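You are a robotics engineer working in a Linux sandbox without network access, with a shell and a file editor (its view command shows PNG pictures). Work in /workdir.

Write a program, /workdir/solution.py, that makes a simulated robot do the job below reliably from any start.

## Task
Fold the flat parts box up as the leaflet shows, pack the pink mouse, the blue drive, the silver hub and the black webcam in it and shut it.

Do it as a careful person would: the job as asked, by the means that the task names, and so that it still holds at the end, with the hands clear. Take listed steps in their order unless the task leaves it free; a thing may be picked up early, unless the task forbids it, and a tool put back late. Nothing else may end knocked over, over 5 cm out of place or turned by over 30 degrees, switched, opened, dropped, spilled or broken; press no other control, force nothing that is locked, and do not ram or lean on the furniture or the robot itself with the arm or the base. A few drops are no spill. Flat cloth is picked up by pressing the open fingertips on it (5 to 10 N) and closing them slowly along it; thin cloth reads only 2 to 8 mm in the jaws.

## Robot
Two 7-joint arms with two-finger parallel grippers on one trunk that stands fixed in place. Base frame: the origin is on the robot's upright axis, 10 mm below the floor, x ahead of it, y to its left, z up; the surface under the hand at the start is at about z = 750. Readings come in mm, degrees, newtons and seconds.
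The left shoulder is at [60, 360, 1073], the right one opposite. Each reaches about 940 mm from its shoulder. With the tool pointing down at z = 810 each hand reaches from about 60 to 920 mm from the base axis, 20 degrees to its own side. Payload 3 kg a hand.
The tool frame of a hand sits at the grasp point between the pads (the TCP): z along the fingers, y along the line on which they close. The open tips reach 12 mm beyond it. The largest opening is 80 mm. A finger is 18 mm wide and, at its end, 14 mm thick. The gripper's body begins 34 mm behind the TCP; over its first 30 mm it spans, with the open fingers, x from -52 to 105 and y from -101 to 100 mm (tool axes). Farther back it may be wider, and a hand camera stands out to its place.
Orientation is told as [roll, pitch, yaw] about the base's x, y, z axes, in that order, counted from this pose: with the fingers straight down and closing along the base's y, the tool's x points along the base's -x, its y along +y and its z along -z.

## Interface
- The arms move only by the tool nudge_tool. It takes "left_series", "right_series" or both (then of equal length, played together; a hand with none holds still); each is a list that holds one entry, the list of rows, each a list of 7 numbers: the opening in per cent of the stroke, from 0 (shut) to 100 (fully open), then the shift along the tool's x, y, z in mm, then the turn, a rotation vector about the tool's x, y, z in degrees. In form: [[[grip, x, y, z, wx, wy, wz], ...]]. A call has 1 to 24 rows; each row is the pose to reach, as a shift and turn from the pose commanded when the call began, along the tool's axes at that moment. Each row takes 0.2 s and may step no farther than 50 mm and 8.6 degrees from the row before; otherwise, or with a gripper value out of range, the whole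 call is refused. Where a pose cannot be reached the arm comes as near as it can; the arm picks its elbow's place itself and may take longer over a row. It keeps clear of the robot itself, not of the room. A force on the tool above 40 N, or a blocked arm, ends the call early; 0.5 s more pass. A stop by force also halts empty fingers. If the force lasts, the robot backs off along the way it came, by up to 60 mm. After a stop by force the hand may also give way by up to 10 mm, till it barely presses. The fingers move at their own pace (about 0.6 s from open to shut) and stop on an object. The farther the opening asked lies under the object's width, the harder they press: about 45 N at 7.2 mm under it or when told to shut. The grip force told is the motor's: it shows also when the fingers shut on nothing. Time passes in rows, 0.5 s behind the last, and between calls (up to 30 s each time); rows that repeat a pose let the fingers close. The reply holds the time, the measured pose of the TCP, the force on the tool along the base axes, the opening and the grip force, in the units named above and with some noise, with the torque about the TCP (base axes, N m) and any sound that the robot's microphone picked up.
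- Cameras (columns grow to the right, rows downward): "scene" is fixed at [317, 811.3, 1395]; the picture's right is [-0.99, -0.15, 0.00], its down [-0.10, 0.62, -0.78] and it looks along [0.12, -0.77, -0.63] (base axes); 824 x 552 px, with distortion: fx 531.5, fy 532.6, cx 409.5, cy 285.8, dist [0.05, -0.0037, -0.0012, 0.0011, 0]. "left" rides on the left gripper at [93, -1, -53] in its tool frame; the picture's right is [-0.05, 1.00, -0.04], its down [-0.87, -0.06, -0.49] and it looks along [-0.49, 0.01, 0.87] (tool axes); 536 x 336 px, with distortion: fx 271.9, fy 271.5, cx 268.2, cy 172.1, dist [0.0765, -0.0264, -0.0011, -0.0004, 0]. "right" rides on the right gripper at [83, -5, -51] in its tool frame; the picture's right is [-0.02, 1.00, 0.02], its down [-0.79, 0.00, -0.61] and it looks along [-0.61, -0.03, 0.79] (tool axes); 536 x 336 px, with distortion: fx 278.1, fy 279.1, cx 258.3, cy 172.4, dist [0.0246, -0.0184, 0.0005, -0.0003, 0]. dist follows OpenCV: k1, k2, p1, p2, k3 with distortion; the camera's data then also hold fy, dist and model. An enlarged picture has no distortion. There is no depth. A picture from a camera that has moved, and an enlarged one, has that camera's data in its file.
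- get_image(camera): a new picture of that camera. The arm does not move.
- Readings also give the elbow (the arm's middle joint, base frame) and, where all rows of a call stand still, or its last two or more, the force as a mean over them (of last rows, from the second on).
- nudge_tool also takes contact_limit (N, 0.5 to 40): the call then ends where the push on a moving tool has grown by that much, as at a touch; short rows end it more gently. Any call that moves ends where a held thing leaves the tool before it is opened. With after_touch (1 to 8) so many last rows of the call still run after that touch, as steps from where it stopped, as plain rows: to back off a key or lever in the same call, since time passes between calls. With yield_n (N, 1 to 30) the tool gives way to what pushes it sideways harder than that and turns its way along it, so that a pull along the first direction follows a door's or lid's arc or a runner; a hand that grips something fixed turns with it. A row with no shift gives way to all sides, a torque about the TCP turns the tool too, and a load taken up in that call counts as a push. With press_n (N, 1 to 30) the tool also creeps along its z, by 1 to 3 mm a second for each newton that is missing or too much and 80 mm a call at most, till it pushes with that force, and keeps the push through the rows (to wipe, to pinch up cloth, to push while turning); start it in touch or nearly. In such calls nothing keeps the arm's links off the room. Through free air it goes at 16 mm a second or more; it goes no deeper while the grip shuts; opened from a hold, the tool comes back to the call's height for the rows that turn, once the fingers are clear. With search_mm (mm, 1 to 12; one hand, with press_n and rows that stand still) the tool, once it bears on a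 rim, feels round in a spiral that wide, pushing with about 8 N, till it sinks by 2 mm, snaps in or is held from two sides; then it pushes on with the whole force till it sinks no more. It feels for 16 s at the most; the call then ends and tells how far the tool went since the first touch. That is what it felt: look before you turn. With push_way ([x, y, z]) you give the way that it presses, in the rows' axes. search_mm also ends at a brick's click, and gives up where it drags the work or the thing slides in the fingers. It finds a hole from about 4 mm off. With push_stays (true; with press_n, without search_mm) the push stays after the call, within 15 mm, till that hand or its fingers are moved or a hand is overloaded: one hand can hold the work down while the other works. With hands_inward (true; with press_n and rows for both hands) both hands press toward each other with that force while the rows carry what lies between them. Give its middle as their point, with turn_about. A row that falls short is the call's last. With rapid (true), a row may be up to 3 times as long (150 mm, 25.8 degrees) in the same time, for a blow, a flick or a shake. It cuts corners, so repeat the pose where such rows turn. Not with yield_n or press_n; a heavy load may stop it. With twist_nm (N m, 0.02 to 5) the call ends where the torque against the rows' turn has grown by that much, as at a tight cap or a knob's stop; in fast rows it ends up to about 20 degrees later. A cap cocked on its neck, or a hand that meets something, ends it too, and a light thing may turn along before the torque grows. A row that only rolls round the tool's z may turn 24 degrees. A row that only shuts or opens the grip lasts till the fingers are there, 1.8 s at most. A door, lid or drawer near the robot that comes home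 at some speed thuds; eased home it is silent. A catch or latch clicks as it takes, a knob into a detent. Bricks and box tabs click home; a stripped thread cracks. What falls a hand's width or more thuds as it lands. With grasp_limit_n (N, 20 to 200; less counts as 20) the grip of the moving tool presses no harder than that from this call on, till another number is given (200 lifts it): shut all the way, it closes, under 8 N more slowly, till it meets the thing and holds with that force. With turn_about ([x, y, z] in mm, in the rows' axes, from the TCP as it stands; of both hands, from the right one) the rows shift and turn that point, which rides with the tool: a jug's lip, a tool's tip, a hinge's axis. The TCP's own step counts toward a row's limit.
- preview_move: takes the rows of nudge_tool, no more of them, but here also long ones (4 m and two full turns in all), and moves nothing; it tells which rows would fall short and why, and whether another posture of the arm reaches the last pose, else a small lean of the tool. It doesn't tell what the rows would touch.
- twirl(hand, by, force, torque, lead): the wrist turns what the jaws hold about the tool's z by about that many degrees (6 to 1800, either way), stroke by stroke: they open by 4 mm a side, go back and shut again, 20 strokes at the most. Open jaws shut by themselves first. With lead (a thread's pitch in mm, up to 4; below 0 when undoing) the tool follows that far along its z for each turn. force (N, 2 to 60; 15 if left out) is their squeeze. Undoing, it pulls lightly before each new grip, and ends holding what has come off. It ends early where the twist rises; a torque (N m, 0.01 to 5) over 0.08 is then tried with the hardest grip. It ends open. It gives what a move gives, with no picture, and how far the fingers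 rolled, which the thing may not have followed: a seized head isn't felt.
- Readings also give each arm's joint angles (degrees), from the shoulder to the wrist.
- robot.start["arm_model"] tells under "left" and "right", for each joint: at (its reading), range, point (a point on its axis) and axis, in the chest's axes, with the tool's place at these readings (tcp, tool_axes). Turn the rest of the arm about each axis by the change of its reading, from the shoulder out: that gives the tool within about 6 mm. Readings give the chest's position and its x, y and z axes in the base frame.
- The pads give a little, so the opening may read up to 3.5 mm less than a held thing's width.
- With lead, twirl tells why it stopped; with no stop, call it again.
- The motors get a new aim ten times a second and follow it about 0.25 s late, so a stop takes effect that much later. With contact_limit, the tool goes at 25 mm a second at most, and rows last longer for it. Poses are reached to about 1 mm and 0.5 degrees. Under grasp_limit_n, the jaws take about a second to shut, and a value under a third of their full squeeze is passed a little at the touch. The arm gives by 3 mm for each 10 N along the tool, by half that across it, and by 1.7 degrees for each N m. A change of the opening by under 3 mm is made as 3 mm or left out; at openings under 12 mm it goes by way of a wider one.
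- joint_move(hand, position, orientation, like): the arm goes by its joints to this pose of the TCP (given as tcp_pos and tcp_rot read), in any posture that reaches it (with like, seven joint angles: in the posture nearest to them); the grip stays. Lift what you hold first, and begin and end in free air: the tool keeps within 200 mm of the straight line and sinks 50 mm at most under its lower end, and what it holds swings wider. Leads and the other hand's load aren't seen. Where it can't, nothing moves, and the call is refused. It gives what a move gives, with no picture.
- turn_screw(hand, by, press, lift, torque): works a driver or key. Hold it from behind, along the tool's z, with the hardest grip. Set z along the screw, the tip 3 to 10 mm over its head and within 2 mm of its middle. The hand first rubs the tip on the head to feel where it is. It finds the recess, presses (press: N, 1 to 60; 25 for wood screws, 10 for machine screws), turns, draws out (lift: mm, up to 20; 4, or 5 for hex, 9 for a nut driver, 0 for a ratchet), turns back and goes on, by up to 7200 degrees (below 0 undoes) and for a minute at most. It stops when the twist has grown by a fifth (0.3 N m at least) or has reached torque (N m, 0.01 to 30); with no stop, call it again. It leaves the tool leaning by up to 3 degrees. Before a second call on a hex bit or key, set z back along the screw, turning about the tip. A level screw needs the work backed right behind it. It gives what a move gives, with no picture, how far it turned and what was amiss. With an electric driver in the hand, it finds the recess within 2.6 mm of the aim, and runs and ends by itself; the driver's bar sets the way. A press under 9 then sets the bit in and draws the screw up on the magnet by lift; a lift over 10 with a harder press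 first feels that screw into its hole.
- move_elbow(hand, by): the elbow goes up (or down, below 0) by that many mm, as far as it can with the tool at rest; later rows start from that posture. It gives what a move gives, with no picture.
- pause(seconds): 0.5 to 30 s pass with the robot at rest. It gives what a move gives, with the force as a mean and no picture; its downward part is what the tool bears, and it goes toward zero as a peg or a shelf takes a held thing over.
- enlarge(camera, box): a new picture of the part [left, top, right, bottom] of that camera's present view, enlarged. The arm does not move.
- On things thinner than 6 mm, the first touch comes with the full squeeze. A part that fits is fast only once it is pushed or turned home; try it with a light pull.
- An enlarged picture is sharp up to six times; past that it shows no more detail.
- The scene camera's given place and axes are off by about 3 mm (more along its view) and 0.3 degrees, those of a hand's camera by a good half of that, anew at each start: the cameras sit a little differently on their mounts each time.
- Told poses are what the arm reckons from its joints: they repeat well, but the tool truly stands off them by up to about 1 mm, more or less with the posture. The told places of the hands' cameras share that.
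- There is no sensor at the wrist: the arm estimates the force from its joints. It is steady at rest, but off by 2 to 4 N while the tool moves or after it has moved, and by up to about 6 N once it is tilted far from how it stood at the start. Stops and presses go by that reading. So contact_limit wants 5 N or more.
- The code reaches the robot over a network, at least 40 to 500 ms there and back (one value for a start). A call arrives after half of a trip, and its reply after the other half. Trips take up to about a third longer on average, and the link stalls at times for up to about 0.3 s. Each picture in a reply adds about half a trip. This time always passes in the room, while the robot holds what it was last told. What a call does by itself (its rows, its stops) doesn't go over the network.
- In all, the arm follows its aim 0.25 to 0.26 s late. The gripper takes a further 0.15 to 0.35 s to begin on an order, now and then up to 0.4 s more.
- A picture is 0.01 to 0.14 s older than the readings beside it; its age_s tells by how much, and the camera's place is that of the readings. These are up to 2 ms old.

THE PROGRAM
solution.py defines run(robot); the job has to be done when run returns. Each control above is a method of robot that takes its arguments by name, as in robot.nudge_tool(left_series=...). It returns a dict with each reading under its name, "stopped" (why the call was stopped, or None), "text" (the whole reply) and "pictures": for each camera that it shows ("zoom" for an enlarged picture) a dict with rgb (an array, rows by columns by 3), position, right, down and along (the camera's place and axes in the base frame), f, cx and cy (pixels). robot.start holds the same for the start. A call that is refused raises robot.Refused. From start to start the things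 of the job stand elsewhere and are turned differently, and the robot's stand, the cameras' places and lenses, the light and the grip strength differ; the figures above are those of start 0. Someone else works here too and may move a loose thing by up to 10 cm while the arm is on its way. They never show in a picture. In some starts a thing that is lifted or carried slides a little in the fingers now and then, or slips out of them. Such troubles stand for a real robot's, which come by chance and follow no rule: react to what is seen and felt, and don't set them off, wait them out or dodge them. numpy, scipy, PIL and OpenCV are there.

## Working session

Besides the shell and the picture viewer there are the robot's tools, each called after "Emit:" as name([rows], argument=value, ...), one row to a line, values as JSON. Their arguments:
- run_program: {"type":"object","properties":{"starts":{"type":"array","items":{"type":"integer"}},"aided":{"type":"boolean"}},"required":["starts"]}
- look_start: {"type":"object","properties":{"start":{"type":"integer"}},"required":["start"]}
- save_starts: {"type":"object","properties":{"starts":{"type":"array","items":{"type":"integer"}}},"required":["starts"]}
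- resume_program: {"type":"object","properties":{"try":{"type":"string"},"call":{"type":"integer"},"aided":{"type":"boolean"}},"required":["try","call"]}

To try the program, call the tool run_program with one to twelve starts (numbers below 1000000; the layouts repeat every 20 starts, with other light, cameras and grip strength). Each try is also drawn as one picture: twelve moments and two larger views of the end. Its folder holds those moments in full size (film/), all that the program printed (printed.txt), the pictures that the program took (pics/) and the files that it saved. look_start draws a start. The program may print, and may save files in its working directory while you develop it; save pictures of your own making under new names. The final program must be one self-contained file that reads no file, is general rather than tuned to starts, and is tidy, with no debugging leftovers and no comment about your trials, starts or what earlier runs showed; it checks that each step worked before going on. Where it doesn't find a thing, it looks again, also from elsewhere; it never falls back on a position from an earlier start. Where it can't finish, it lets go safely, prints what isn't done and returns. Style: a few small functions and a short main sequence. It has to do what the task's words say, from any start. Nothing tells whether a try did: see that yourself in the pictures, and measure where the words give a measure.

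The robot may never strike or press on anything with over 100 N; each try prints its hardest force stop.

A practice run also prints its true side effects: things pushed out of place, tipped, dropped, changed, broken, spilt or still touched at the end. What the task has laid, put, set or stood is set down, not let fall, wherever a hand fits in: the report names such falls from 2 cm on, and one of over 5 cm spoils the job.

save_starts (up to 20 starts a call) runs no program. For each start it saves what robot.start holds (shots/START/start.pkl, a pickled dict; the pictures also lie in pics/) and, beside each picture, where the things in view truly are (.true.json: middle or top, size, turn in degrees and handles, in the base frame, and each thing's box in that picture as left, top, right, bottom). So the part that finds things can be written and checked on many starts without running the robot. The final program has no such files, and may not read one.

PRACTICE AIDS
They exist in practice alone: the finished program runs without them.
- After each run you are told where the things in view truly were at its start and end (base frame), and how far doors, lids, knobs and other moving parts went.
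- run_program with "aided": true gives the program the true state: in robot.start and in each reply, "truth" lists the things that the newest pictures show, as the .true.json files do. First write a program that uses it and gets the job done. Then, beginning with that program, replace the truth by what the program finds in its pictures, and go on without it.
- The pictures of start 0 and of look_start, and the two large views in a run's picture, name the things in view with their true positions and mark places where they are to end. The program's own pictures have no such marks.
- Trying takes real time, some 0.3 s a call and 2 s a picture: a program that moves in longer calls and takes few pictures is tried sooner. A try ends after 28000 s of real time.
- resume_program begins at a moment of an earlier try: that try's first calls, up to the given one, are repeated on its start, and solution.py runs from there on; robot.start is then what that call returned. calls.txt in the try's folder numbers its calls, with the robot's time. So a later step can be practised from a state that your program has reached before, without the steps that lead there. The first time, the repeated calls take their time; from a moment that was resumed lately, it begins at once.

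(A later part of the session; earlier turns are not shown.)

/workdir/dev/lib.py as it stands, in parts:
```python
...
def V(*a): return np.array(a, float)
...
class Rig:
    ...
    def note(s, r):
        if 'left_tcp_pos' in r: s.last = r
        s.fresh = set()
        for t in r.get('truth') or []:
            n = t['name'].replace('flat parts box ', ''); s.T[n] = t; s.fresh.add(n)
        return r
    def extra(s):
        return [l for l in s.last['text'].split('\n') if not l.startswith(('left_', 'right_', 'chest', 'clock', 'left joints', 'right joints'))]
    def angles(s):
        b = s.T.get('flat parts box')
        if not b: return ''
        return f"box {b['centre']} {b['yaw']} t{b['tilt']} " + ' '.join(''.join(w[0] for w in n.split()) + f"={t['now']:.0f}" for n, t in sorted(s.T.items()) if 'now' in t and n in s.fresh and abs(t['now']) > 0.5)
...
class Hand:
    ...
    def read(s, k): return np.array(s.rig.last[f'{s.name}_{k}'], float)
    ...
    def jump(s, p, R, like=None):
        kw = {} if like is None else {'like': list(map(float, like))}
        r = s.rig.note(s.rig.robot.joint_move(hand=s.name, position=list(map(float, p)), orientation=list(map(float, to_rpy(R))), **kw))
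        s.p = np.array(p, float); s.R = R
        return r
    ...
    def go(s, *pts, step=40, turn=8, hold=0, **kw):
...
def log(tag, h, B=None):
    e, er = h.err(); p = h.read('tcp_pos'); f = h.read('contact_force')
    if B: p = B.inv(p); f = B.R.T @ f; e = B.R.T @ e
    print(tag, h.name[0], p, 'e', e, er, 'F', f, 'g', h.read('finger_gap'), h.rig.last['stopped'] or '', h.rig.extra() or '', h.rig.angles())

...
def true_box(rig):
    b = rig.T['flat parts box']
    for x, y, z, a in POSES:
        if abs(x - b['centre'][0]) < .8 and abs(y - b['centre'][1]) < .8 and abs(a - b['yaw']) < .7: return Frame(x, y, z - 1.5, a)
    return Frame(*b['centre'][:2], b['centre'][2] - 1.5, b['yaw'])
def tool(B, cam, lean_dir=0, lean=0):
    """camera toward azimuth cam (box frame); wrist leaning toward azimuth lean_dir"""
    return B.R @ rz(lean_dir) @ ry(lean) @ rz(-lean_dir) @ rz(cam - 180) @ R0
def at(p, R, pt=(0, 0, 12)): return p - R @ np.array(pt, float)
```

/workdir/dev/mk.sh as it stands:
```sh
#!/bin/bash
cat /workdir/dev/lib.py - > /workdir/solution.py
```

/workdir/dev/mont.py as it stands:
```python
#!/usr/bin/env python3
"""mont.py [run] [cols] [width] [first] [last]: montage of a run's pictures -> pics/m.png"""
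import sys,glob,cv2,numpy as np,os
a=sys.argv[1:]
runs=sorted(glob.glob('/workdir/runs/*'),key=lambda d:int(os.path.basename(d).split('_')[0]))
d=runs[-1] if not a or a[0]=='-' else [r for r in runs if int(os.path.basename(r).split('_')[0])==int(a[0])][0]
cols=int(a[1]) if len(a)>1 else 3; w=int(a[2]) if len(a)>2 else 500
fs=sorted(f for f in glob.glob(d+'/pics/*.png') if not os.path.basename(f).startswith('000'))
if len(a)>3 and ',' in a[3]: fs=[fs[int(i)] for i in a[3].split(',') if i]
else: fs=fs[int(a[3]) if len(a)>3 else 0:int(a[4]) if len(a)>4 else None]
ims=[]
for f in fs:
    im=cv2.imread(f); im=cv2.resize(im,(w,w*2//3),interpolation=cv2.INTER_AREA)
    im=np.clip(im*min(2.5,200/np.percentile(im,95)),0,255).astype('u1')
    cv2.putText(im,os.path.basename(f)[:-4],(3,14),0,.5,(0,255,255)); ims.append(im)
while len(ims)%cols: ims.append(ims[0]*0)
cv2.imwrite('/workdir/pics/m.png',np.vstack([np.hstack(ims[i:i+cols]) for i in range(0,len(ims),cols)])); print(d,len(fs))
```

Emit:
run_program(starts=[13], aided=true)

```text
start 13: the program ran to its end; ended at 53 s after 25 calls; force stops 0; side effects: sp box is still touched; picture: runs/006_start13/film.png
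truly, at the start (base frame, mm): flat parts box middle [526.0, 209.0, 736.0], turned 0.0 degrees; pink mouse middle [547.0, -215.0, 749.0], turned -137.0 degrees; flat parts box inside top [526.0, 211.0, 737.0], turned 0.0 degrees; blue drive middle [591.0, -72.0, 743.0], turned 83.0 degrees; silver hub middle [462.0, -30.0, 743.0], turned -172.0 degrees; black webcam middle [462.0, -137.0, 747.0], turned 110.0 degrees; flat parts box right back ear middle [650.0, 312.0, 736.0], turned to 0.0 degrees (shut 90.0, open 0.0); flat parts box right side middle [650.0, 209.0, 736.0], turned to 0.0 degrees (shut 90.0, open 0.0); box leaflet middle [861.0, 247.0, 867.0], turned -88.0 degrees; flat parts box back wall middle [527.0, 314.0, 736.0], turned to -0.0 degrees (shut 90.0, open 0.0); flat parts box right lid wing middle [641.0, 415.0, 736.0], turned to 0.0 degrees (shut 90.0, open 0.0); flat parts box lid middle [527.0, 413.0, 736.0], turned to 0.0 degrees (shut 90.0, open 0.0); flat parts box right front ear middle [649.0, 102.0, 736.0], turned to -0.0 degrees (shut 90.0, open 0.0); flat parts box front wall middle [525.0, 105.0, 736.0], turned to -0.0 degrees (shut 90.0, open 0.0); flat parts box wall top middle [525.0, 79.0, 736.0], turned to -0.0 degrees (shut 90.0, open 0.0); flat parts box left back ear middle [403.0, 314.0, 736.0], turned to 0.0 degrees (shut 90.0, open 0.0)
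truly, at the end (base frame, mm): flat parts box middle [525.0, 210.0, 736.0], turned 0.0 degrees; flat parts box inside top [525.0, 212.0, 737.0], turned 0.0 degrees; flat parts box front wall middle [524.0, 106.0, 736.0], turned to 0.0 degrees (shut 90.0, open 0.0); flat parts box right side middle [649.0, 210.0, 736.0], turned to 0.0 degrees (shut 90.0, open 0.0); flat parts box right back ear middle [649.0, 313.0, 736.0], turned to 0.0 degrees (shut 90.0, open 0.0); flat parts box wall top middle [524.0, 80.0, 736.0], turned to -0.0 degrees (shut 90.0, open 0.0); flat parts box inner wall middle [524.0, 55.0, 736.0], turned to -0.0 degrees (shut 90.0, open 0.0); flat parts box back wall middle [525.0, 315.0, 736.0], turned to -0.0 degrees (shut 90.0, open 0.0); flat parts box left side middle [401.0, 211.0, 736.0], turned to 0.0 degrees (shut 90.0, open 0.0); flat parts box right front ear middle [648.0, 103.0, 736.0], turned to 0.0 degrees (shut 90.0, open 0.0); flat parts box right lid wing middle [640.0, 416.0, 736.0], turned to 0.0 degrees (shut 90.0, open 0.0); flat parts box lid middle [526.0, 414.0, 736.0], turned to 0.0 degrees (shut 90.0, open 0.0); flat parts box left back ear middle [401.0, 315.0, 736.0], turned to 0.0 degrees (shut 90.0, open 0.0); box leaflet middle [861.0, 247.0, 867.0], turned -88.0 degrees; flat parts box lid flap middle [526.0, 508.0, 736.0], turned to 0.0 degrees (shut 90.0, open 0.0); flat parts box left lid wing middle [412.0, 417.0, 736.0], turned to 0.0 degrees (shut 90.0, open 0.0)
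truly, parts that move: flat parts box right back ear turns from 90 (shut) to 0 (open) degrees: 0 at the start, 0 to 0 on the way, 0 at the end; flat parts box right side turns from 90 (shut) to 0 (open) degrees: 0 at the start, 0 to 0 on the way, 0 at the end; flat parts box back wall turns from 90 (shut) to 0 (open) degrees: -0 at the start, -0 to -0 on the way, -0 at the end; flat parts box right lid wing turns from 90 (shut) to 0 (open) degrees: 0 at the start, 0 to 0 on the way, 0 at the end; flat parts box lid turns from 90 (shut) to 0 (open) degrees: 0 at the start, 0 to 0 on the way, 0 at the end; flat parts box right front ear turns from 90 (shut) to 0 (open) degrees: -0 at the start, -0 to -0 on the way, 0 at the end; flat parts box front wall turns from 90 (shut) to 0 (open) degrees: -0 at the start, -0 to -0 on the way, 0 at the end; flat parts box wall top turns from 90 (shut) to 0 (open) degrees: -0 at the start, -0 to -0 on the way, -0 at the end
far along as the tool got"] box [526.0, 210.0, 736.0] 0.0 t0 
press r [  0.3 -48.2  17.5] e [0.2 0.2 4.8] [ 0.1 -0.1 -0.1] F [-3.  -3.1 11.1] g 0.0   box [526.0, 210.0, 736.0] 0.0 t0 
l l [112.6  49.3  22. ] e [-0.2 -0.7 -0.4] [ 0.1 -0.   0. ] F [-0.3  0.3  0.1] g 80.0   box [526.0, 210.0, 736.0] 0.0 t0 
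touch l [112.8  49.6  15.6] e [0. 0. 0.] [ 0.1 -0.1  0. ] F [-2.  -2.1 -0.8] g 80.0 stopped in row 10 (left hand): the force on the tool changed by as much as was asked; the commanded pose now lies on the row's line, as far along as the tool got ["stopped in row 10 (left hand): the force on the tool changed by as much as was asked; the commanded pose now lies on the row's line, as far along as the tool got"] box [526.0, 210.0, 736.0] 0.0 t0 
z0 1.2004408375432833
l l [112.5  50.4  15.5] e [-0.3  0.4 -0.6] [ 0.1 -0.   0. ] F [-1.9 -1.6 -1. ] g 80.0   box [526.0, 210.0, 736.0] 0.0 t0 
x148 l [109.   50.2  15.7] e [ 0.2  0.2 -0.4] [ 0.1 -0.   0. ] F [-0.7  0.9 -4.4] g 80.0   box [526.0, 210.0, 736.0] 0.0 t0 
x147 l [107.7  50.8  15.6] e [-0.1  0.8 -0.5] [ 0.1 -0.   0. ] F [-1.   0.1 -3.9] g 80.0   box [526.0, 210.0, 736.0] 0.0 t0 
x146 l [106.8  50.3  15.7] e [-0.   0.3 -0.4] [ 0.1 -0.   0. ] F [-0.8  0.5 -4.1] g 80.0   box [525.0, 210.0, 736.0] 0.0 t0 
x145 l [106.   50.   15.6] e [ 0.2  0.  -0.5] [ 0.1 -0.   0. ] F [-1.4  0.6 -4. ] g 80.0   box [524.0, 210.0, 736.0] 0.0 t0 
a5 l [105.8  49.6  19.2] e [ 0.1 -0.4 -0.7] [ 0.1 -0.   0. ] F [-2.3  0.6 -2.5] g 80.0   box [524.0, 210.0, 736.0] 0.0 t0 
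a10 l [104.9  50.1  23.2] e [-0.3  0.1 -0.5] [ 0.1 -0.   0. ] F [-2.4 -0.4 -2.5] g 80.0   box [524.0, 210.0, 736.0] 0.0 t0 
a20 l [103.5  50.4  30.6] e [ 0.3  0.4 -0.4] [ 0.1 -0.   0. ] F [-1.1 -1.4 -4.5] g 80.0   box [524.0, 210.0, 736.0] 0.0 t0 
a30 l [100.2  50.3  36.8] e [ 0.2  0.3 -1.1] [ 0.1 -0.   0. ] F [-1.6 -1.6 -0.9] g 80.0   box [524.0, 210.0, 736.0] 0.0 t0 
a45 l [93.3 50.  46. ] e [ 0.2 -0.  -0.9] [ 0.1 -0.   0. ] F [ 0.1 -0.4 -2.1] g 80.0   box [524.0, 210.0, 736.0] 0.0 t0 
r r [  0.4 -48.2  17.6] e [0.3 0.2 4.9] [ 0.1 -0.  -0.2] F [-0.4 -0.7  1.6] g 0.0   box [524.0, 210.0, 736.0] 0.0 t0 
90 l [64.  50.3 38.8] e [ 0.2  0.3 -0.6] [ 0.1 -0.   0. ] F [-0.2 -1.5 -2.6] g 80.0   box [525.0, 210.0, 736.0] 0.0 t0 
back l [110.4  50.3  39.3] e [-0.4  0.3 -0.1] [ 0.1 -0.   0. ] F [-0.9 -1.1 -2.4] g 80.0   box [525.0, 210.0, 736.0] 0.0 t0 
wait l [110.4  50.3  39.3] e [-0.4  0.3 -0.1] [ 0.1 -0.   0. ] F [-1.1 -1.1 -2.4] g 80.0   box [525.0, 210.0, 736.0] 0.0 t0
```

```bash
cd /workdir; dev/mont.py - 2 600
```

```text
/workdir/runs/006_start13 4
```

View /workdir/pics/m.png

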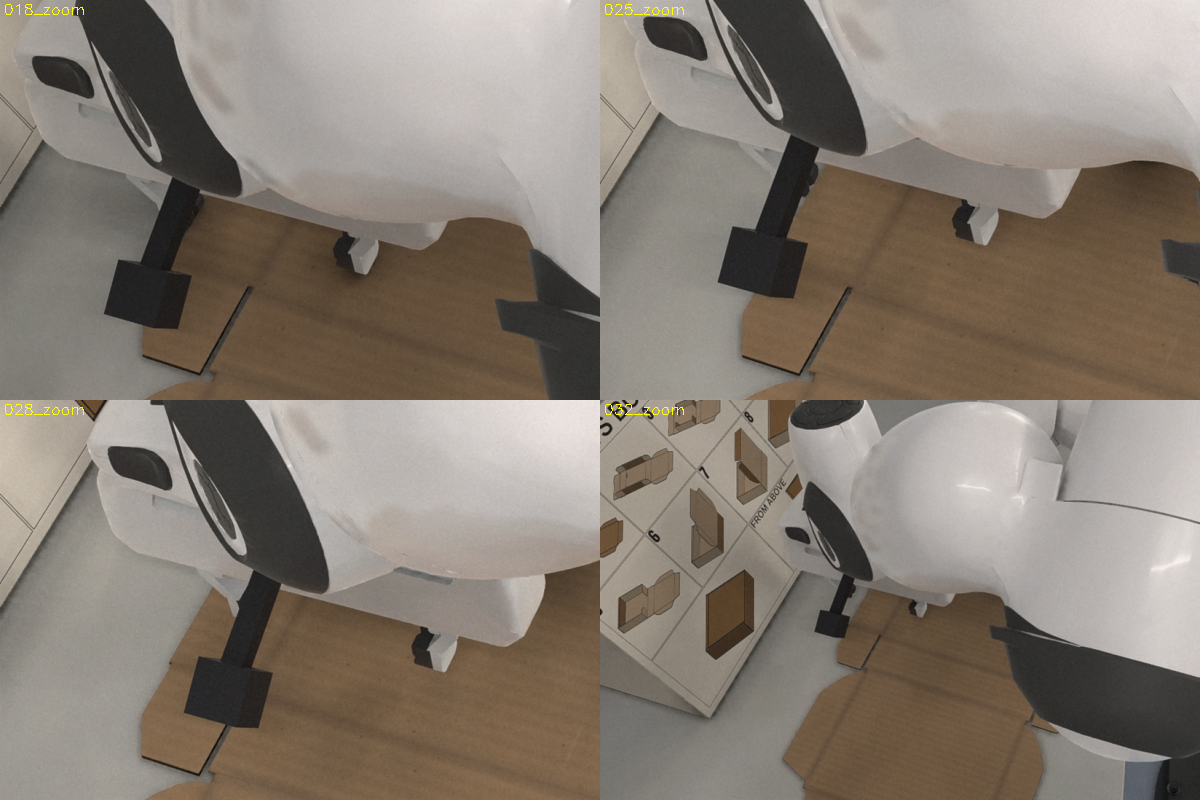

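```bash
cd /workdir; python3 - <<'E'
s=open('dev/lib.py').read()
s=s.replace("""'e', e, er, 'F', f, 'g', h.read('finger_gap'), h.rig.last['stopped'] or '', h.rig.extra() or '', h.rig.angles())""","""'e', e, er if np.abs(er).max() > .8 else '', 'F', f, [x[:90] for x in h.rig.extra()] or '', h.rig.angles())""")
open('dev/lib.py','w').write(s)
E
dev/mk.sh <<'E'
def run(robot):
    rig = Rig(robot); L, R = rig.L, rig.R; rig.scene = robot.start['pictures']['scene']
    B = true_box(rig)
    QL = tool(B, 90, 0, 3.5)
    L.jump(at(B(115, 50, 60), QL), QL)
    QR = tool(B, -90, -90, 18)
    R.go((R.p, None, 0))
    R.jump(at(B(0, -120, 120), QR), QR)
    R.go((at(B(0, -45, 8), QR),)); log('r', R, B)
    R.go((R.p,), hold=8, press_n=25, push_stays=True); log('press', R, B)
    sg = np.sign((B.R.T @ QL)[0, 1]); pt = (0, sg * 40, 12)
    L.go((at(B(152, 50, 8), QL, pt),));
    z0 = 1.0
    L.go((at(B(152, 50, z0+.5), QL, pt),), hold=2); log('l', L, B)
    for x in (148, 147, 146, 145, 144):
        L.go((at(B(x, 50, z0+.5), QL, pt),), hold=2); log(f'x{x}', L, B)
    for a in (5, 10, 20, 30, 45):
        t = np.radians(a)
        L.go((at(B(101.5 + 42 * np.cos(t), 50, z0 + .5 + 38 * np.sin(t)), QL, pt),), step=3, hold=2); log(f'a{a}', L, B)
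    rig.note(robot.get_image(camera='left'))
    log('r', R, B)
    L.go((at(B(125, 50, 25), QL, pt),), (at(B(103, 50, 25), QL, pt),), step=3, hold=2); log(f'90', L, B)
    rig.note(robot.get_image(camera='left'))
    L.go((at(B(150, 50, 25), QL, pt),), step=6, hold=2); log(f'back', L, B)
    rig.note(robot.pause(seconds=10)); log('wait', L, B)
E
```

```text
(no output)
```

Emit:
run_program(starts=[13], aided=true)

```text
start 13: the program ran to its end; ended at 49 s after 22 calls; force stops 0; side effects: sp box is still touched; picture: runs/007_start13/film.png
truly, at the start (base frame, mm): flat parts box middle [526.0, 209.0, 736.0], turned 0.0 degrees; pink mouse middle [547.0, -215.0, 749.0], turned -137.0 degrees; flat parts box inside top [526.0, 211.0, 737.0], turned 0.0 degrees; blue drive middle [591.0, -72.0, 743.0], turned 83.0 degrees; silver hub middle [462.0, -30.0, 743.0], turned -172.0 degrees; black webcam middle [462.0, -137.0, 747.0], turned 110.0 degrees; flat parts box right back ear middle [650.0, 312.0, 736.0], turned to 0.0 degrees (shut 90.0, open 0.0); flat parts box right side middle [650.0, 209.0, 736.0], turned to 0.0 degrees (shut 90.0, open 0.0); box leaflet middle [861.0, 247.0, 867.0], turned -88.0 degrees; flat parts box back wall middle [527.0, 314.0, 736.0], turned to -0.0 degrees (shut 90.0, open 0.0); flat parts box right lid wing middle [641.0, 415.0, 736.0], turned to 0.0 degrees (shut 90.0, open 0.0); flat parts box lid middle [527.0, 413.0, 736.0], turned to 0.0 degrees (shut 90.0, open 0.0); flat parts box right front ear middle [649.0, 102.0, 736.0], turned to -0.0 degrees (shut 90.0, open 0.0); flat parts box front wall middle [525.0, 105.0, 736.0], turned to -0.0 degrees (shut 90.0, open 0.0); flat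 parts box wall top middle [525.0, 79.0, 736.0], turned to -0.0 degrees (shut 90.0, open 0.0); flat parts box left back ear middle [403.0, 314.0, 736.0], turned to 0.0 degrees (shut 90.0, open 0.0)
truly, at the end (base frame, mm): flat parts box middle [527.0, 214.0, 736.0], turned 1.0 degrees; flat parts box inside top [527.0, 216.0, 737.0], turned 1.0 degrees; flat parts box front wall middle [528.0, 110.0, 736.0], turned to 0.0 degrees (shut 90.0, open 0.0); flat parts box right side middle [651.0, 215.0, 736.0], turned to 0.0 degrees (shut 90.0, open 0.0); flat parts box right back ear middle [650.0, 319.0, 736.0], turned to 0.0 degrees (shut 90.0, open 0.0); flat parts box wall top middle [528.0, 84.0, 736.0], turned to -0.0 degrees (shut 90.0, open 0.0); flat parts box inner wall middle [528.0, 58.0, 736.0], turned to -0.0 degrees (shut 90.0, open 0.0); flat parts box back wall middle [526.0, 318.0, 736.0], turned to 0.0 degrees (shut 90.0, open 0.0); flat parts box left side middle [403.0, 213.0, 736.0], turned to 0.0 degrees (shut 90.0, open 0.0); flat parts box right lid wing middle [639.0, 421.0, 736.0], turned to 0.0 degrees (shut 90.0, open 0.0); flat parts box left back ear middle [402.0, 316.0, 736.0], turned to 0.0 degrees (shut 90.0, open 0.0); flat parts box lid middle [525.0, 417.0, 736.0], turned to -0.0 degrees (shut 90.0, open 0.0); box leaflet middle [861.0, 247.0, 867.0], turned -88.0 degrees; flat parts box left lid wing middle [411.0, 419.0, 736.0], turned to 0.0 degrees (shut 90.0, open 0.0); flat parts box lid flap middle [524.0, 512.0, 736.0], turned to 0.0 degrees (shut 90.0, open 0.0)
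truly, parts that move: flat parts box right back ear turns from 90 (shut) to 0 (open) degrees: 0 at the start, 0 to 0 on the way, 0 at the end; flat parts box right side turns from 90 (shut) to 0 (open) degrees: 0 at the start, 0 to 0.2 on the way, 0 at the end; flat parts box back wall turns from 90 (shut) to 0 (open) degrees: -0 at the start, -0 to -0 on the way, 0 at the end; flat parts box right lid wing turns from 90 (shut) to 0 (open) degrees: 0 at the start, 0 to 0 on the way, 0 at the end; flat parts box lid turns from 90 (shut) to 0 (open) degrees: 0 at the start, 0 to 0 on the way, -0 at the end; flat parts box right front ear turns from 90 (shut) to 0 (open) degrees: -0 at the start, -0 to -0 on the way, 0 at the end; flat parts box front wall turns from 90 (shut) to 0 (open) degrees: -0 at the start, -0 to -0 on the way, 0 at the end; flat parts box wall top turns from 90 (shut) to 0 (open) degrees: -0 at the start, -0 to -0 on the way, -0 at the end
r r [  0.3 -48.6  19.4] e [0.3 0.1 0. ]  F [ 0.3 -0.7  1.3]  box [526.0, 209.0, 736.0] 0.0 t0 
press r [  1.8 -45.2  17.6] e [0. 0. 0.]  F [-3.8 -9.1 23.6]  box [528.0, 212.0, 736.0] 0.0 t0 
l l [112.3  49.9  16.4] e [-0.5 -0.1  0.5]  F [ 0.8 -0.5 -0.3]  box [528.0, 212.0, 736.0] 0.0 t0 
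x148 l [109.1  49.8  16.7] e [ 0.3 -0.2  0.8]  F [ 2.7 -2.3  0.5]  box [528.0, 213.0, 736.0] 0.0 t0 
x147 l [108.9  50.2  16.7] e [1.1 0.2 0.8]  F [ 4.4 -2.6  0.3]  box [528.0, 213.0, 736.0] 0.0 t0 
x146 l [108.4  50.2  16.8] e [1.6 0.2 0.9]  F [ 6.6 -1.8 -0.7]  box [527.0, 213.0, 736.0] 0.0 t0 
x145 l [108.1  50.3  17.1] e [2.3 0.3 1.2]  F [ 6.6 -1.8 -0.6]  box [527.0, 213.0, 736.0] 0.0 t0 
x144 l [105.2  50.   17.7] e [0.4 0.  1.8]  F [ 2.2 -1.3  0.9]  box [527.0, 213.0, 736.0] 1.0 t0 
a5 l [104.   49.8  19.2] e [-0.2 -0.2 -0. ]  F [ 0.5 -1.  -1.3]  box [527.0, 213.0, 736.0] 1.0 t0 
a10 l [103.6  49.5  23. ] e [-0.1 -0.5  0.5]  F [-0.1 -2.1 -2. ]  box [527.0, 213.0, 736.0] 1.0 t0 
a20 l [101.9  49.6  29.4] e [ 0.1 -0.4  0.5]  F [ 0.3 -2.1 -2.9]  box [527.0, 214.0, 736.0] 1.0 t0 
a30 l [98.2 49.7 35.6] e [-0.5 -0.3  0.7]  F [-0.3 -1.5 -0.9]  box [527.0, 214.0, 736.0] 1.0 t0 
a45 l [92.  49.8 43.2] e [-0.  -0.2  0.4]  F [-0.6  0.2 -3.4]  box [527.0, 214.0, 736.0] 1.0 t0 
r r [  1.6 -43.8  17.3] e [-0.2  1.4 -0.3]  F [-4.1 -7.1 24.6]  box [527.0, 214.0, 736.0] 1.0 t0 
90 l [64.  49.7 39.5] e [ 0.2 -0.3  0.1]  F [ 0.1 -0.9 -1.6]  box [527.0, 214.0, 736.0] 1.0 t0 
back l [110.   49.3  39.9] e [-0.8 -0.7  0.5]  F [-2.1 -2.4 -0.1]  box [527.0, 214.0, 736.0] 1.0 t0 
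wait l [110.   49.3  39.9] e [-0.8 -0.7  0.5]  F [-2.1 -2.3 -0.2]  box [527.0, 214.0, 736.0] 1.0 t0
```

```bash
cd /workdir; cat >> dev/lib.py <<'E'
def press(h, n=25, rows=8):
    return h.go((h.p,), hold=rows, press_n=n, push_stays=True, push_way=list(map(float, h.R.T @ V(0, 0, -1))))
E
dev/mk.sh <<'E'
def run(robot):
    rig = Rig(robot); L, R = rig.L, rig.R; rig.scene = robot.start['pictures']['scene']
    B = true_box(rig)
    QL = tool(B, 90, 0, 3.5)
    L.jump(at(B(115, 50, 60), QL), QL)
    QR = tool(B, -90, -90, 18)
    R.go((R.p, None, 0))
    R.jump(at(B(0, -120, 120), QR), QR)
    R.go((at(B(0, -45, 8), QR),None,80), hold=2); log('r', R, B)
    press(R, 30); log('press', R, B)
    for name, lean, gap, side in [('A', 3, 80, 1), ('B', 0, 0, -1), ('C', 2, 0, -1), ('D', -8, 0, -1)]:
        B = true_box(rig)
        QL = tool(B, 90, 0, lean)
        sg = np.sign((B.R.T @ QL)[0, 1]); pt = (0, sg * 40, 12) if side > 0 else (0, -sg * 13, 12)
        L.go((at(B(152, 40, 15), QL, pt), QL, gap), hold=2)
        L.go((at(B(152, 40, -.5), QL, pt),), step=4, hold=2); log(name, L, B)
        for x in (147, 145, 143.5):
            L.go((at(B(x, 40, -.5), QL, pt),), step=1, hold=2); log(f'x{x}', L, B)
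        for x, z in [(143, 3), (142.5, 6), (142, 10)]:
            L.go((at(B(x, 40, z), QL, pt),), step=1, hold=2); log(f'z{z}', L, B)
        L.go((at(B(155, 40, 15), QL, pt),), step=5, hold=2); log('off', L, B)
E
```

```text
(no output)
```

Emit:
run_program(starts=[13], aided=true)

```text
start 13: the program ran to its end; ended at 84 s after 41 calls; force stops 0; side effects: sp box is still touched; picture: runs/008_start13/film.png
truly, at the start (base frame, mm): flat parts box middle [526.0, 209.0, 736.0], turned 0.0 degrees; pink mouse middle [547.0, -215.0, 749.0], turned -137.0 degrees; flat parts box inside top [526.0, 211.0, 737.0], turned 0.0 degrees; blue drive middle [591.0, -72.0, 743.0], turned 83.0 degrees; silver hub middle [462.0, -30.0, 743.0], turned -172.0 degrees; black webcam middle [462.0, -137.0, 747.0], turned 110.0 degrees; flat parts box right back ear middle [650.0, 312.0, 736.0], turned to 0.0 degrees (shut 90.0, open 0.0); flat parts box right side middle [650.0, 209.0, 736.0], turned to 0.0 degrees (shut 90.0, open 0.0); box leaflet middle [861.0, 247.0, 867.0], turned -88.0 degrees; flat parts box back wall middle [527.0, 314.0, 736.0], turned to -0.0 degrees (shut 90.0, open 0.0); flat parts box right lid wing middle [641.0, 415.0, 736.0], turned to 0.0 degrees (shut 90.0, open 0.0); flat parts box lid middle [527.0, 413.0, 736.0], turned to 0.0 degrees (shut 90.0, open 0.0); flat parts box right front ear middle [649.0, 102.0, 736.0], turned to -0.0 degrees (shut 90.0, open 0.0); flat parts box front wall middle [525.0, 105.0, 736.0], turned to -0.0 degrees (shut 90.0, open 0.0); flat parts box wall top middle [525.0, 79.0, 736.0], turned to -0.0 degrees (shut 90.0, open 0.0); flat parts box left back ear middle [403.0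, 314.0, 736.0], turned to 0.0 degrees (shut 90.0, open 0.0)
truly, at the end (base frame, mm): flat parts box middle [525.0, 212.0, 736.0], turned 1.0 degrees; flat parts box inside top [525.0, 214.0, 737.0], turned 1.0 degrees; flat parts box front wall middle [527.0, 108.0, 736.0], turned to 0.0 degrees (shut 90.0, open 0.0); flat parts box right side middle [649.0, 214.0, 736.0], turned to -0.0 degrees (shut 90.0, open 0.0); flat parts box right back ear middle [648.0, 317.0, 736.0], turned to 0.0 degrees (shut 90.0, open 0.0); flat parts box wall top middle [527.0, 82.0, 736.0], turned to -0.0 degrees (shut 90.0, open 0.0); flat parts box inner wall middle [527.0, 57.0, 736.0], turned to -0.0 degrees (shut 90.0, open 0.0); flat parts box left side middle [401.0, 210.0, 736.0], turned to 0.0 degrees (shut 90.0, open 0.0); flat parts box right front ear middle [651.0, 107.0, 736.0], turned to 0.0 degrees (shut 90.0, open 0.0); flat parts box back wall middle [524.0, 316.0, 736.0], turned to 0.0 degrees (shut 90.0, open 0.0); box leaflet middle [861.0, 247.0, 867.0], turned -88.0 degrees; flat parts box right lid wing middle [637.0, 420.0, 736.0], turned to 0.0 degrees (shut 90.0, open 0.0); flat parts box left back ear middle [400.0, 314.0, 736.0], turned to 0.0 degrees (shut 90.0, open 0.0); flat parts box lid middle [522.0, 415.0, 736.0], turned to -0.0 degrees (shut 90.0, open 0.0); flat parts box left lid wing middle [408.0, 417.0, 736.0], turned to 0.0 degrees (shut 90.0, open 0.0); flat parts box lid flap middle [521.0, 510.0, 736.0], turned to 0.0 degrees (shut 90.0, open 0.0)
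truly, parts that move: flat parts box right back ear turns from 90 (shut) to 0 (open) degrees: 0 at the start, 0 to 0 on the way, 0 at the end; flat parts box right side turns from 90 (shut) to 0 (open) degrees: 0 at the start, 0 to 11.5 on the way, -0 at the end; flat parts box back wall turns from 90 (shut) to 0 (open) degrees: -0 at the start, -0 to -0 on the way, 0 at the end; flat parts box right lid wing turns from 90 (shut) to 0 (open) degrees: 0 at the start, 0 to 0 on the way, 0 at the end; flat parts box lid turns from 90 (shut) to 0 (open) degrees: 0 at the start, 0 to 0 on the way, -0 at the end; flat parts box right front ear turns from 90 (shut) to 0 (open) degrees: -0 at the start, -0 to -0 on the way, 0 at the end; flat parts box front wall turns from 90 (shut) to 0 (open) degrees: -0 at the start, -0 to -0 on the way, 0 at the end; flat parts box wall top turns from 90 (shut) to 0 (open) degrees: -0 at the start, -0 to -0 on the way, -0 at the end
[115.5  40.1  28.8] e [-0.2  0.1 -0.3]  F [-2.1  0.9 -2.8]  box [526.0, 211.0, 736.0] 0.0 t0 
B l [164.9  40.2  12.3] e [-0.1  0.2  0.8]  F [-1.6  0.3  0.6]  box [526.0, 211.0, 736.0] 0.0 t0 
x147 l [160.8  40.5  12.1] e [0.8 0.5 0.6]  F [2.1 0.5 2.2]  box [526.0, 211.0, 736.0] 0.0 t0 
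x145 l [159.4  40.5  12.2] e [1.4 0.5 0.7]  F [ 2.1 -1.7  1.8]  box [526.0, 211.0, 736.0] 0.0 t0 
x143.5 l [159.1  40.5  12.2] e [2.6 0.5 0.7]  F [ 5.9 -2.1  0.9]  box [526.0, 211.0, 736.0] 0.0 t0 
z3 l [158.5  41.4  15. ] e [2.5 1.4 0. ]  F [ 8.  -0.8 -1.7]  box [526.0, 211.0, 736.0] 0.0 t0 rs=3
z6 l [157.8  41.9  17.3] e [ 2.3  1.9 -0.7]  F [ 6.9 -0.2 -3. ]  box [526.0, 211.0, 736.0] 1.0 t0 rs=7
z10 l [157.5  42.   20.1] e [ 2.5  2.  -1.9]  F [ 7.8  0.3 -3.9]  box [526.0, 211.0, 736.0] 1.0 t0 rs=10
off l [168.   40.   26.1] e [ 0.   0.  -0.9]  F [-2.5 -1.1 -2.9]  box [526.0, 211.0, 736.0] 1.0 t0 
C l [165.   39.6  12.6] e [-0.4 -0.4  1.6]  F [-3.3 -1.3  4. ]  box [526.0, 212.0, 736.0] 1.0 t0 
x147 l [162.6  40.5  12.7] e [2.2 0.5 1.7]  F [ 3.  -2.5  2.3]  box [526.0, 212.0, 736.0] 0.0 t0 
x145 l [160.5  40.7  12.5] e [2.1 0.7 1.5]  F [ 3.8 -2.9  1.7]  box [526.0, 212.0, 736.0] 0.0 t0 
x143.5 l [159.4  40.7  12.7] e [2.5 0.7 1.7]  F [ 7.2 -3.1  1.1]  box [526.0, 212.0, 736.0] 0.0 t0 
z3 l [159.3  40.9  14.2] e [ 2.9  0.9 -0.3]  F [ 9.5 -1.8 -3. ]  box [526.0, 212.0, 736.0] 1.0 t0 rs=2
z6 l [158.7  41.   16.8] e [ 2.8  1.  -0.7]  F [ 9.3 -0.9 -3.6]  box [526.0, 212.0, 736.0] 1.0 t0 rs=5
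z10 l [158.   41.1  20.3] e [ 2.6  1.1 -1.2]  F [ 9.  -0.7 -4.4]  box [526.0, 212.0, 736.0] 1.0 t0 rs=10
off l [168.3  40.3  26.3] e [-0.1  0.3 -0.2]  F [-2.4 -1.  -1.2]  box [526.0, 212.0, 736.0] 1.0 t0 
D l [162.9  40.3  14.2] e [-0.3  0.3  1. ]  F [-2.4  0.5  2.6]  box [526.0, 212.0, 736.0] 1.0 t0 
x147 l [158.8  40.2  14.1] e [0.6 0.2 0.9]  F [ 1.3 -1.   1. ]  box [526.0, 212.0, 736.0] 1.0 t0 
x145 l [157.9  40.4  13.8] e [1.7 0.4 0.6]  F [ 2.  -1.   0.2]  box [526.0, 212.0, 736.0] 1.0 t0 
x143.5 l [157.   40.3  14.1] e [2.3 0.3 0.9]  F [ 5.  -1.5 -0.3]  box [526.0, 212.0, 736.0] 1.0 t0 
z3 l [156.9  40.7  16.8] e [2.7 0.7 0.1]  F [ 8.5 -1.3 -3.7]  box [525.0, 212.0, 736.0] 1.0 t0 rs=4
z6 l [156.4  41.2  19.3] e [ 2.7  1.2 -0.4]  F [ 9.5 -1.1 -5.3]  box [525.0, 212.0, 736.0] 1.0 t0 rs=7
z10 l [155.8  41.4  22.7] e [ 2.6  1.4 -1. ]  F [ 8.6 -0.2 -3.8]  box [525.0, 212.0, 736.0] 1.0 t0 rs=12
off l [166.1  40.4  28.4] e [-0.1  0.4 -0.3]  F [-0.7 -1.6 -2. ]  box [525.0, 212.0, 736.0] 1.0 t0
```

```bash
cd /workdir; head -10 runs/008_start13/printed.txt | cut -c1-130; dev/mk.sh <<'E'
def run(robot):
    rig = Rig(robot); L, R = rig.L, rig.R; rig.scene = robot.start['pictures']['scene']
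    B = true_box(rig)
    QL = tool(B, 90, 0, 0)
    L.jump(at(B(115, 50, 60), QL), QL)
    QR = tool(B, -90, -90, 18)
    R.jump(at(B(0, -120, 120), QR), QR)
    R.go((at(B(-40, -45, 8), QR),None,80), hold=2)
    press(R, 30); log('press', R, B)
    sg = np.sign((B.R.T @ QL)[0, 1]); pt = (0, -sg * 13, 12)
    def P(x, z): return (at(B(x, 40, z), QL, pt), QL, 0)
    def A(a, r=35): t = np.radians(a); return P(101.5 + r * np.cos(t) + 1.5 * np.sin(t), 1.5 + r * np.sin(t) - 1.5 * np.cos(t))
    L.go(P(152, 15), hold=2)
    L.go(P(152, -.5), P(148, -.5), step=4)
    L.go(P(143.5, -.5), P(143, 3), P(141.5, 10), P(138, 15), P(130, 20), step=1.5, hold=2); log('lift', L, B)
    for a in (60, 90, 110, 130, 150):
        L.go(P(125, 22), A(a) if a > 60 else P(125, 25), step=4, hold=2); log(a, L, B)
        L.go(P(155, 25), step=8, hold=2); log('  off', L, B)
    rig.note(robot.pause(seconds=10)); log('wait', L, B)
    rig.note(robot.pause(seconds=30)); log('wait', L, B)
    rig.note(robot.get_image(camera='left')); rig.note(robot.get_image(camera='right'))
E
```

```text
r r [  0.3 -48.8  19.3] e [ 0.3 -0.1 -0.1]  F [ 0.1 -0.7  1. ]  box [526.0, 209.0, 736.0] 0.0 t0 
press r [  1.2 -48.5  17.1] e [0. 0. 0.]  F [-6.7 -9.  29.9]  box [526.0, 210.0, 736.0] 0.0 t0 
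A l [112.2  39.2  14.7] e [-0.5 -0.8  1.1]  F [-2.8 -2.7  3.3]  box [527.0, 210.0, 736.0] 0.0 t0 
x147 l [108.8  40.5  14.5] e [1.1 0.5 0.9]  F [ 2.3 -2.1  1.1]  box [527.0, 210.0, 736.0] 0.0 t0 
x145 l [107.4  40.6  14.5] e [1.7 0.6 0.9]  F [ 2.5 -1.1  0.8]  box [527.0, 210.0, 736.0] 0.0 t0 
x143.5 l [107.   41.1  14.5] e [2.8 1.1 0.9]  F [ 7.6 -0.5 -1. ]  box [526.0, 210.0, 736.0] 0.0 t0 
z3 l [106.7  41.8  16.8] e [ 3.   1.8 -0.3]  F [ 7.9 -0.6 -2.7]  box [526.0, 211.0, 736.0] 0.0 t0 rs=3
z6 l [106.4  42.1  19.2] e [ 3.2  2.1 -0.9]  F [ 6.8 -0.8 -4.1]  box [526.0, 211.0, 736.0] 0.0 t0 rs=6
z10 l [105.7  42.2  23.4] e [ 3.   2.2 -0.7]  F [ 6.8 -0.3 -2.1]  box [526.0, 211.0, 736.0] 0.0 t0 rs=11
off l [115.5  40.1  28.8] e [-0.2  0.1 -0.3]  F [-2.1  0.9 -2.8]  box [526.0, 211.0, 736.0] 0.0 t0 
```

Emit:
run_program(starts=[13], aided=true)

```text
start 13: the program ran to its end; ended at 100 s after 22 calls; force stops 0; side effects: sp box is still touched; picture: runs/009_start13/film.png
truly, at the start (base frame, mm): flat parts box middle [526.0, 209.0, 736.0], turned 0.0 degrees; pink mouse middle [547.0, -215.0, 749.0], turned -137.0 degrees; flat parts box inside top [526.0, 211.0, 737.0], turned 0.0 degrees; blue drive middle [591.0, -72.0, 743.0], turned 83.0 degrees; silver hub middle [462.0, -30.0, 743.0], turned -172.0 degrees; black webcam middle [462.0, -137.0, 747.0], turned 110.0 degrees; flat parts box right back ear middle [650.0, 312.0, 736.0], turned to 0.0 degrees (shut 90.0, open 0.0); flat parts box right side middle [650.0, 209.0, 736.0], turned to 0.0 degrees (shut 90.0, open 0.0); box leaflet middle [861.0, 247.0, 867.0], turned -88.0 degrees; flat parts box back wall middle [527.0, 314.0, 736.0], turned to -0.0 degrees (shut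 90.0, open 0.0); flat parts box right lid wing middle [641.0, 415.0, 736.0], turned to 0.0 degrees (shut 90.0, open 0.0); flat parts box lid middle [527.0, 413.0, 736.0], turned to 0.0 degrees (shut 90.0, open 0.0); flat parts box right front ear middle [649.0, 102.0, 736.0], turned to -0.0 degrees (shut 90.0, open 0.0); flat parts box front wall middle [525.0, 105.0, 736.0], turned to -0.0 degrees (shut 90.0, open 0.0); flat parts box wall top middle [525.0, 79.0, 736.0], turned to -0.0 degrees (shut 90.0, open 0.0); flat parts box left back ear middle [403.0, 314.0, 736.0], turned to 0.0 degrees (shut 90.0, open 0.0)
truly, at the end (base frame, mm): flat parts box middle [527.0, 212.0, 736.0], turned 0.0 degrees; flat parts box inside top [527.0, 214.0, 737.0], turned 0.0 degrees; flat parts box right side middle [650.0, 213.0, 743.0], turned to 19.3 degrees (shut 90.0, open 0.0); flat parts box front wall middle [527.0, 108.0, 736.0], turned to 0.0 degrees (shut 90.0, open 0.0); flat parts box right back ear middle [649.0, 316.0, 743.0], turned to -0.0 degrees (shut 90.0, open 0.0); flat parts box wall top middle [527.0, 82.0, 736.0], turned to -0.0 degrees (shut 90.0, open 0.0); flat parts box left side middle [403.0, 212.0, 736.0], turned to 0.0 degrees (shut 90.0, open 0.0); flat parts box left front ear middle [403.0, 106.0, 736.0], turned to 0.0 degrees (shut 90.0, open 0.0); flat parts box inner wall middle [527.0, 57.0, 736.0], turned to -0.0 degrees (shut 90.0, open 0.0); flat parts box back wall middle [527.0, 317.0, 736.0], turned to 0.0 degrees (shut 90.0, open 0.0); box leaflet middle [861.0, 247.0, 867.0], turned -88.0 degrees; flat parts box left back ear middle [403.0, 316.0, 736.0], turned to 0.0 degrees (shut 90.0, open 0.0); flat parts box right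 lid wing middle [641.0, 419.0, 736.0], turned to 0.0 degrees (shut 90.0, open 0.0); flat parts box lid middle [527.0, 416.0, 736.0], turned to -0.0 degrees (shut 90.0, open 0.0); flat parts box left lid wing middle [412.0, 419.0, 736.0], turned to 0.0 degrees (shut 90.0, open 0.0); flat parts box lid flap middle [527.0, 510.0, 736.0], turned to 0.0 degrees (shut 90.0, open 0.0)
truly, parts that move: flat parts box right back ear turns from 90 (shut) to 0 (open) degrees: 0 at the start, 0 to 0 on the way, -0 at the end; flat parts box right side turns from 90 (shut) to 0 (open) degrees: 0 at the start, 0 to 44.4 on the way, 19.3 at the end; flat parts box back wall turns from 90 (shut) to 0 (open) degrees: -0 at the start, -0 to -0 on the way, 0 at the end; flat parts box right lid wing turns from 90 (shut) to 0 (open) degrees: 0 at the start, 0 to 0 on the way, 0 at the end; flat parts box lid turns from 90 (shut) to 0 (open) degrees: 0 at the start, 0 to 0 on the way, -0 at the end; flat parts box right front ear turns from 90 (shut) to 0 (open) degrees: -0 at the start, -0 to -0 on the way, -0 at the end; flat parts box front wall turns from 90 (shut) to 0 (open) degrees: -0 at the start, -0 to -0 on the way, 0 at the end; flat parts box wall top turns from 90 (shut) to 0 (open) degrees: -0 at the start, -0 to -0 on the way, -0 at the end
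press r [-39.6 -48.8  17.4] e [0. 0. 0.]  F [-7.9 -9.6 29.8]  box [526.0, 210.0, 736.0] 0.0 t0 
lift l [149.2  43.   37.8] e [6.2 3.  5.8]  F [16.3  5.5  2.9]  box [525.0, 212.0, 736.0] 1.0 t0 rs=35
60 l [144.3  42.7  43.3] e [6.3 2.7 6.3]  F [16.   5.5  7.7]  box [525.0, 212.0, 736.0] 1.0 t0 rs=44
  off l [167.3  39.9  37.3] e [-0.7 -0.1  0.3]  F [-3.  -0.5 -2.1]  box [525.0, 212.0, 736.0] 1.0 t0 rs=19
90 l [115.5  40.4  49.1] e [-0.5  0.4  0.6]  F [-0.3 -1.9 -1.2]  box [525.0, 212.0, 736.0] 0.0 t0 rs=19
  off l [167.6  40.2  37.4] e [-0.4  0.2  0.4]  F [-0.9 -0.4  0.6]  box [526.0, 212.0, 736.0] 0.0 t0 rs=19
110 l [103.4  40.2  47.5] e [-0.5  0.2  0.6]  F [ 0.9 -1.2 -2.5]  box [526.0, 212.0, 736.0] 0.0 t0 rs=19
  off l [167.6  39.9  37.6] e [-0.4 -0.1  0.6]  F [-2.4 -0.  -1. ]  box [526.0, 212.0, 736.0] 0.0 t0 rs=19
130 l [93.2 39.5 42. ] e [ 0.1 -0.5  0.7]  F [-1.1 -1.2 -0.7]  box [526.0, 212.0, 736.0] 0.0 t0 rs=19
  off l [167.6  40.3  37.4] e [-0.4  0.3  0.4]  F [-1.7 -1.5 -3.5]  box [526.0, 212.0, 736.0] 0.0 t0 rs=19
150 l [84.5 39.7 33. ] e [-0.4 -0.3  0.7]  F [ 0.7 -0.9 -3.1]  box [526.0, 212.0, 736.0] 0.0 t0 rs=19
  off l [167.5  39.9  37.5] e [-0.5 -0.1  0.5]  F [-1.6 -0.6 -1. ]  box [526.0, 212.0, 736.0] 0.0 t0 rs=19
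wait l [167.5  39.9  37.5] e [-0.5 -0.1  0.5]  F [-1.5 -0.5 -0.9]  box [526.0, 212.0, 736.0] 0.0 t0 rs=19
wait l [167.5  39.9  37.5] e [-0.5 -0.1  0.5]  F [-1.6 -0.5 -1. ]  box [527.0, 212.0, 736.0] 0.0 t0 rs=19
```

```bash
cd /workdir; dev/mk.sh <<'E'
def run(robot):
    rig = Rig(robot); L, R = rig.L, rig.R; rig.scene = robot.start['pictures']['scene']
    B = true_box(rig)
    QL = tool(B, 90, 0, 0)
    L.jump(at(B(115, 50, 60), QL), QL)
    QR = tool(B, -90, -90, 18)
    R.jump(at(B(0, -120, 120), QR), QR)
    R.go((at(B(-40, -45, 8), QR),None,80), hold=2)
    press(R, 30); log('press', R, B)
    sg = np.sign((B.R.T @ QL)[0, 1]); pt = (0, -sg * 13, 12)
    def P(x, z): return (at(B(x, 40, z), QL, pt), QL, 0)
    def A(a, r=35): t = np.radians(a); return P(101.5 + r * np.cos(t) + 1.5 * np.sin(t), 1.5 + r * np.sin(t) - 1.5 * np.cos(t))
    L.go(P(152, 15), hold=2)
    L.go(P(152, -.5), P(148, -.5), step=4)
    L.go(P(143.5, -.5), *[A(a, 41.5) for a in range(5, 65, 5)], step=2, hold=2); log('lift', L, B)
    L.go(P(160, 35), P(160, 10), step=8, hold=2); log('  off', L, B)
    for a in (90, 110, 130, 150):
        L.go(*[A(b, 32) for b in range(30, a + 1, 10)], step=6, hold=2); log(a, L, B)
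        L.go(*[A(b, 32) for b in range(a, 29, -10)], P(160, 10), step=12, hold=2); log('  off', L, B)
    rig.note(robot.pause(seconds=30)); log('wait', L, B)
    rig.note(robot.get_image(camera='left')); rig.note(robot.get_image(camera='right'))
E
```

```text
(no output)
```

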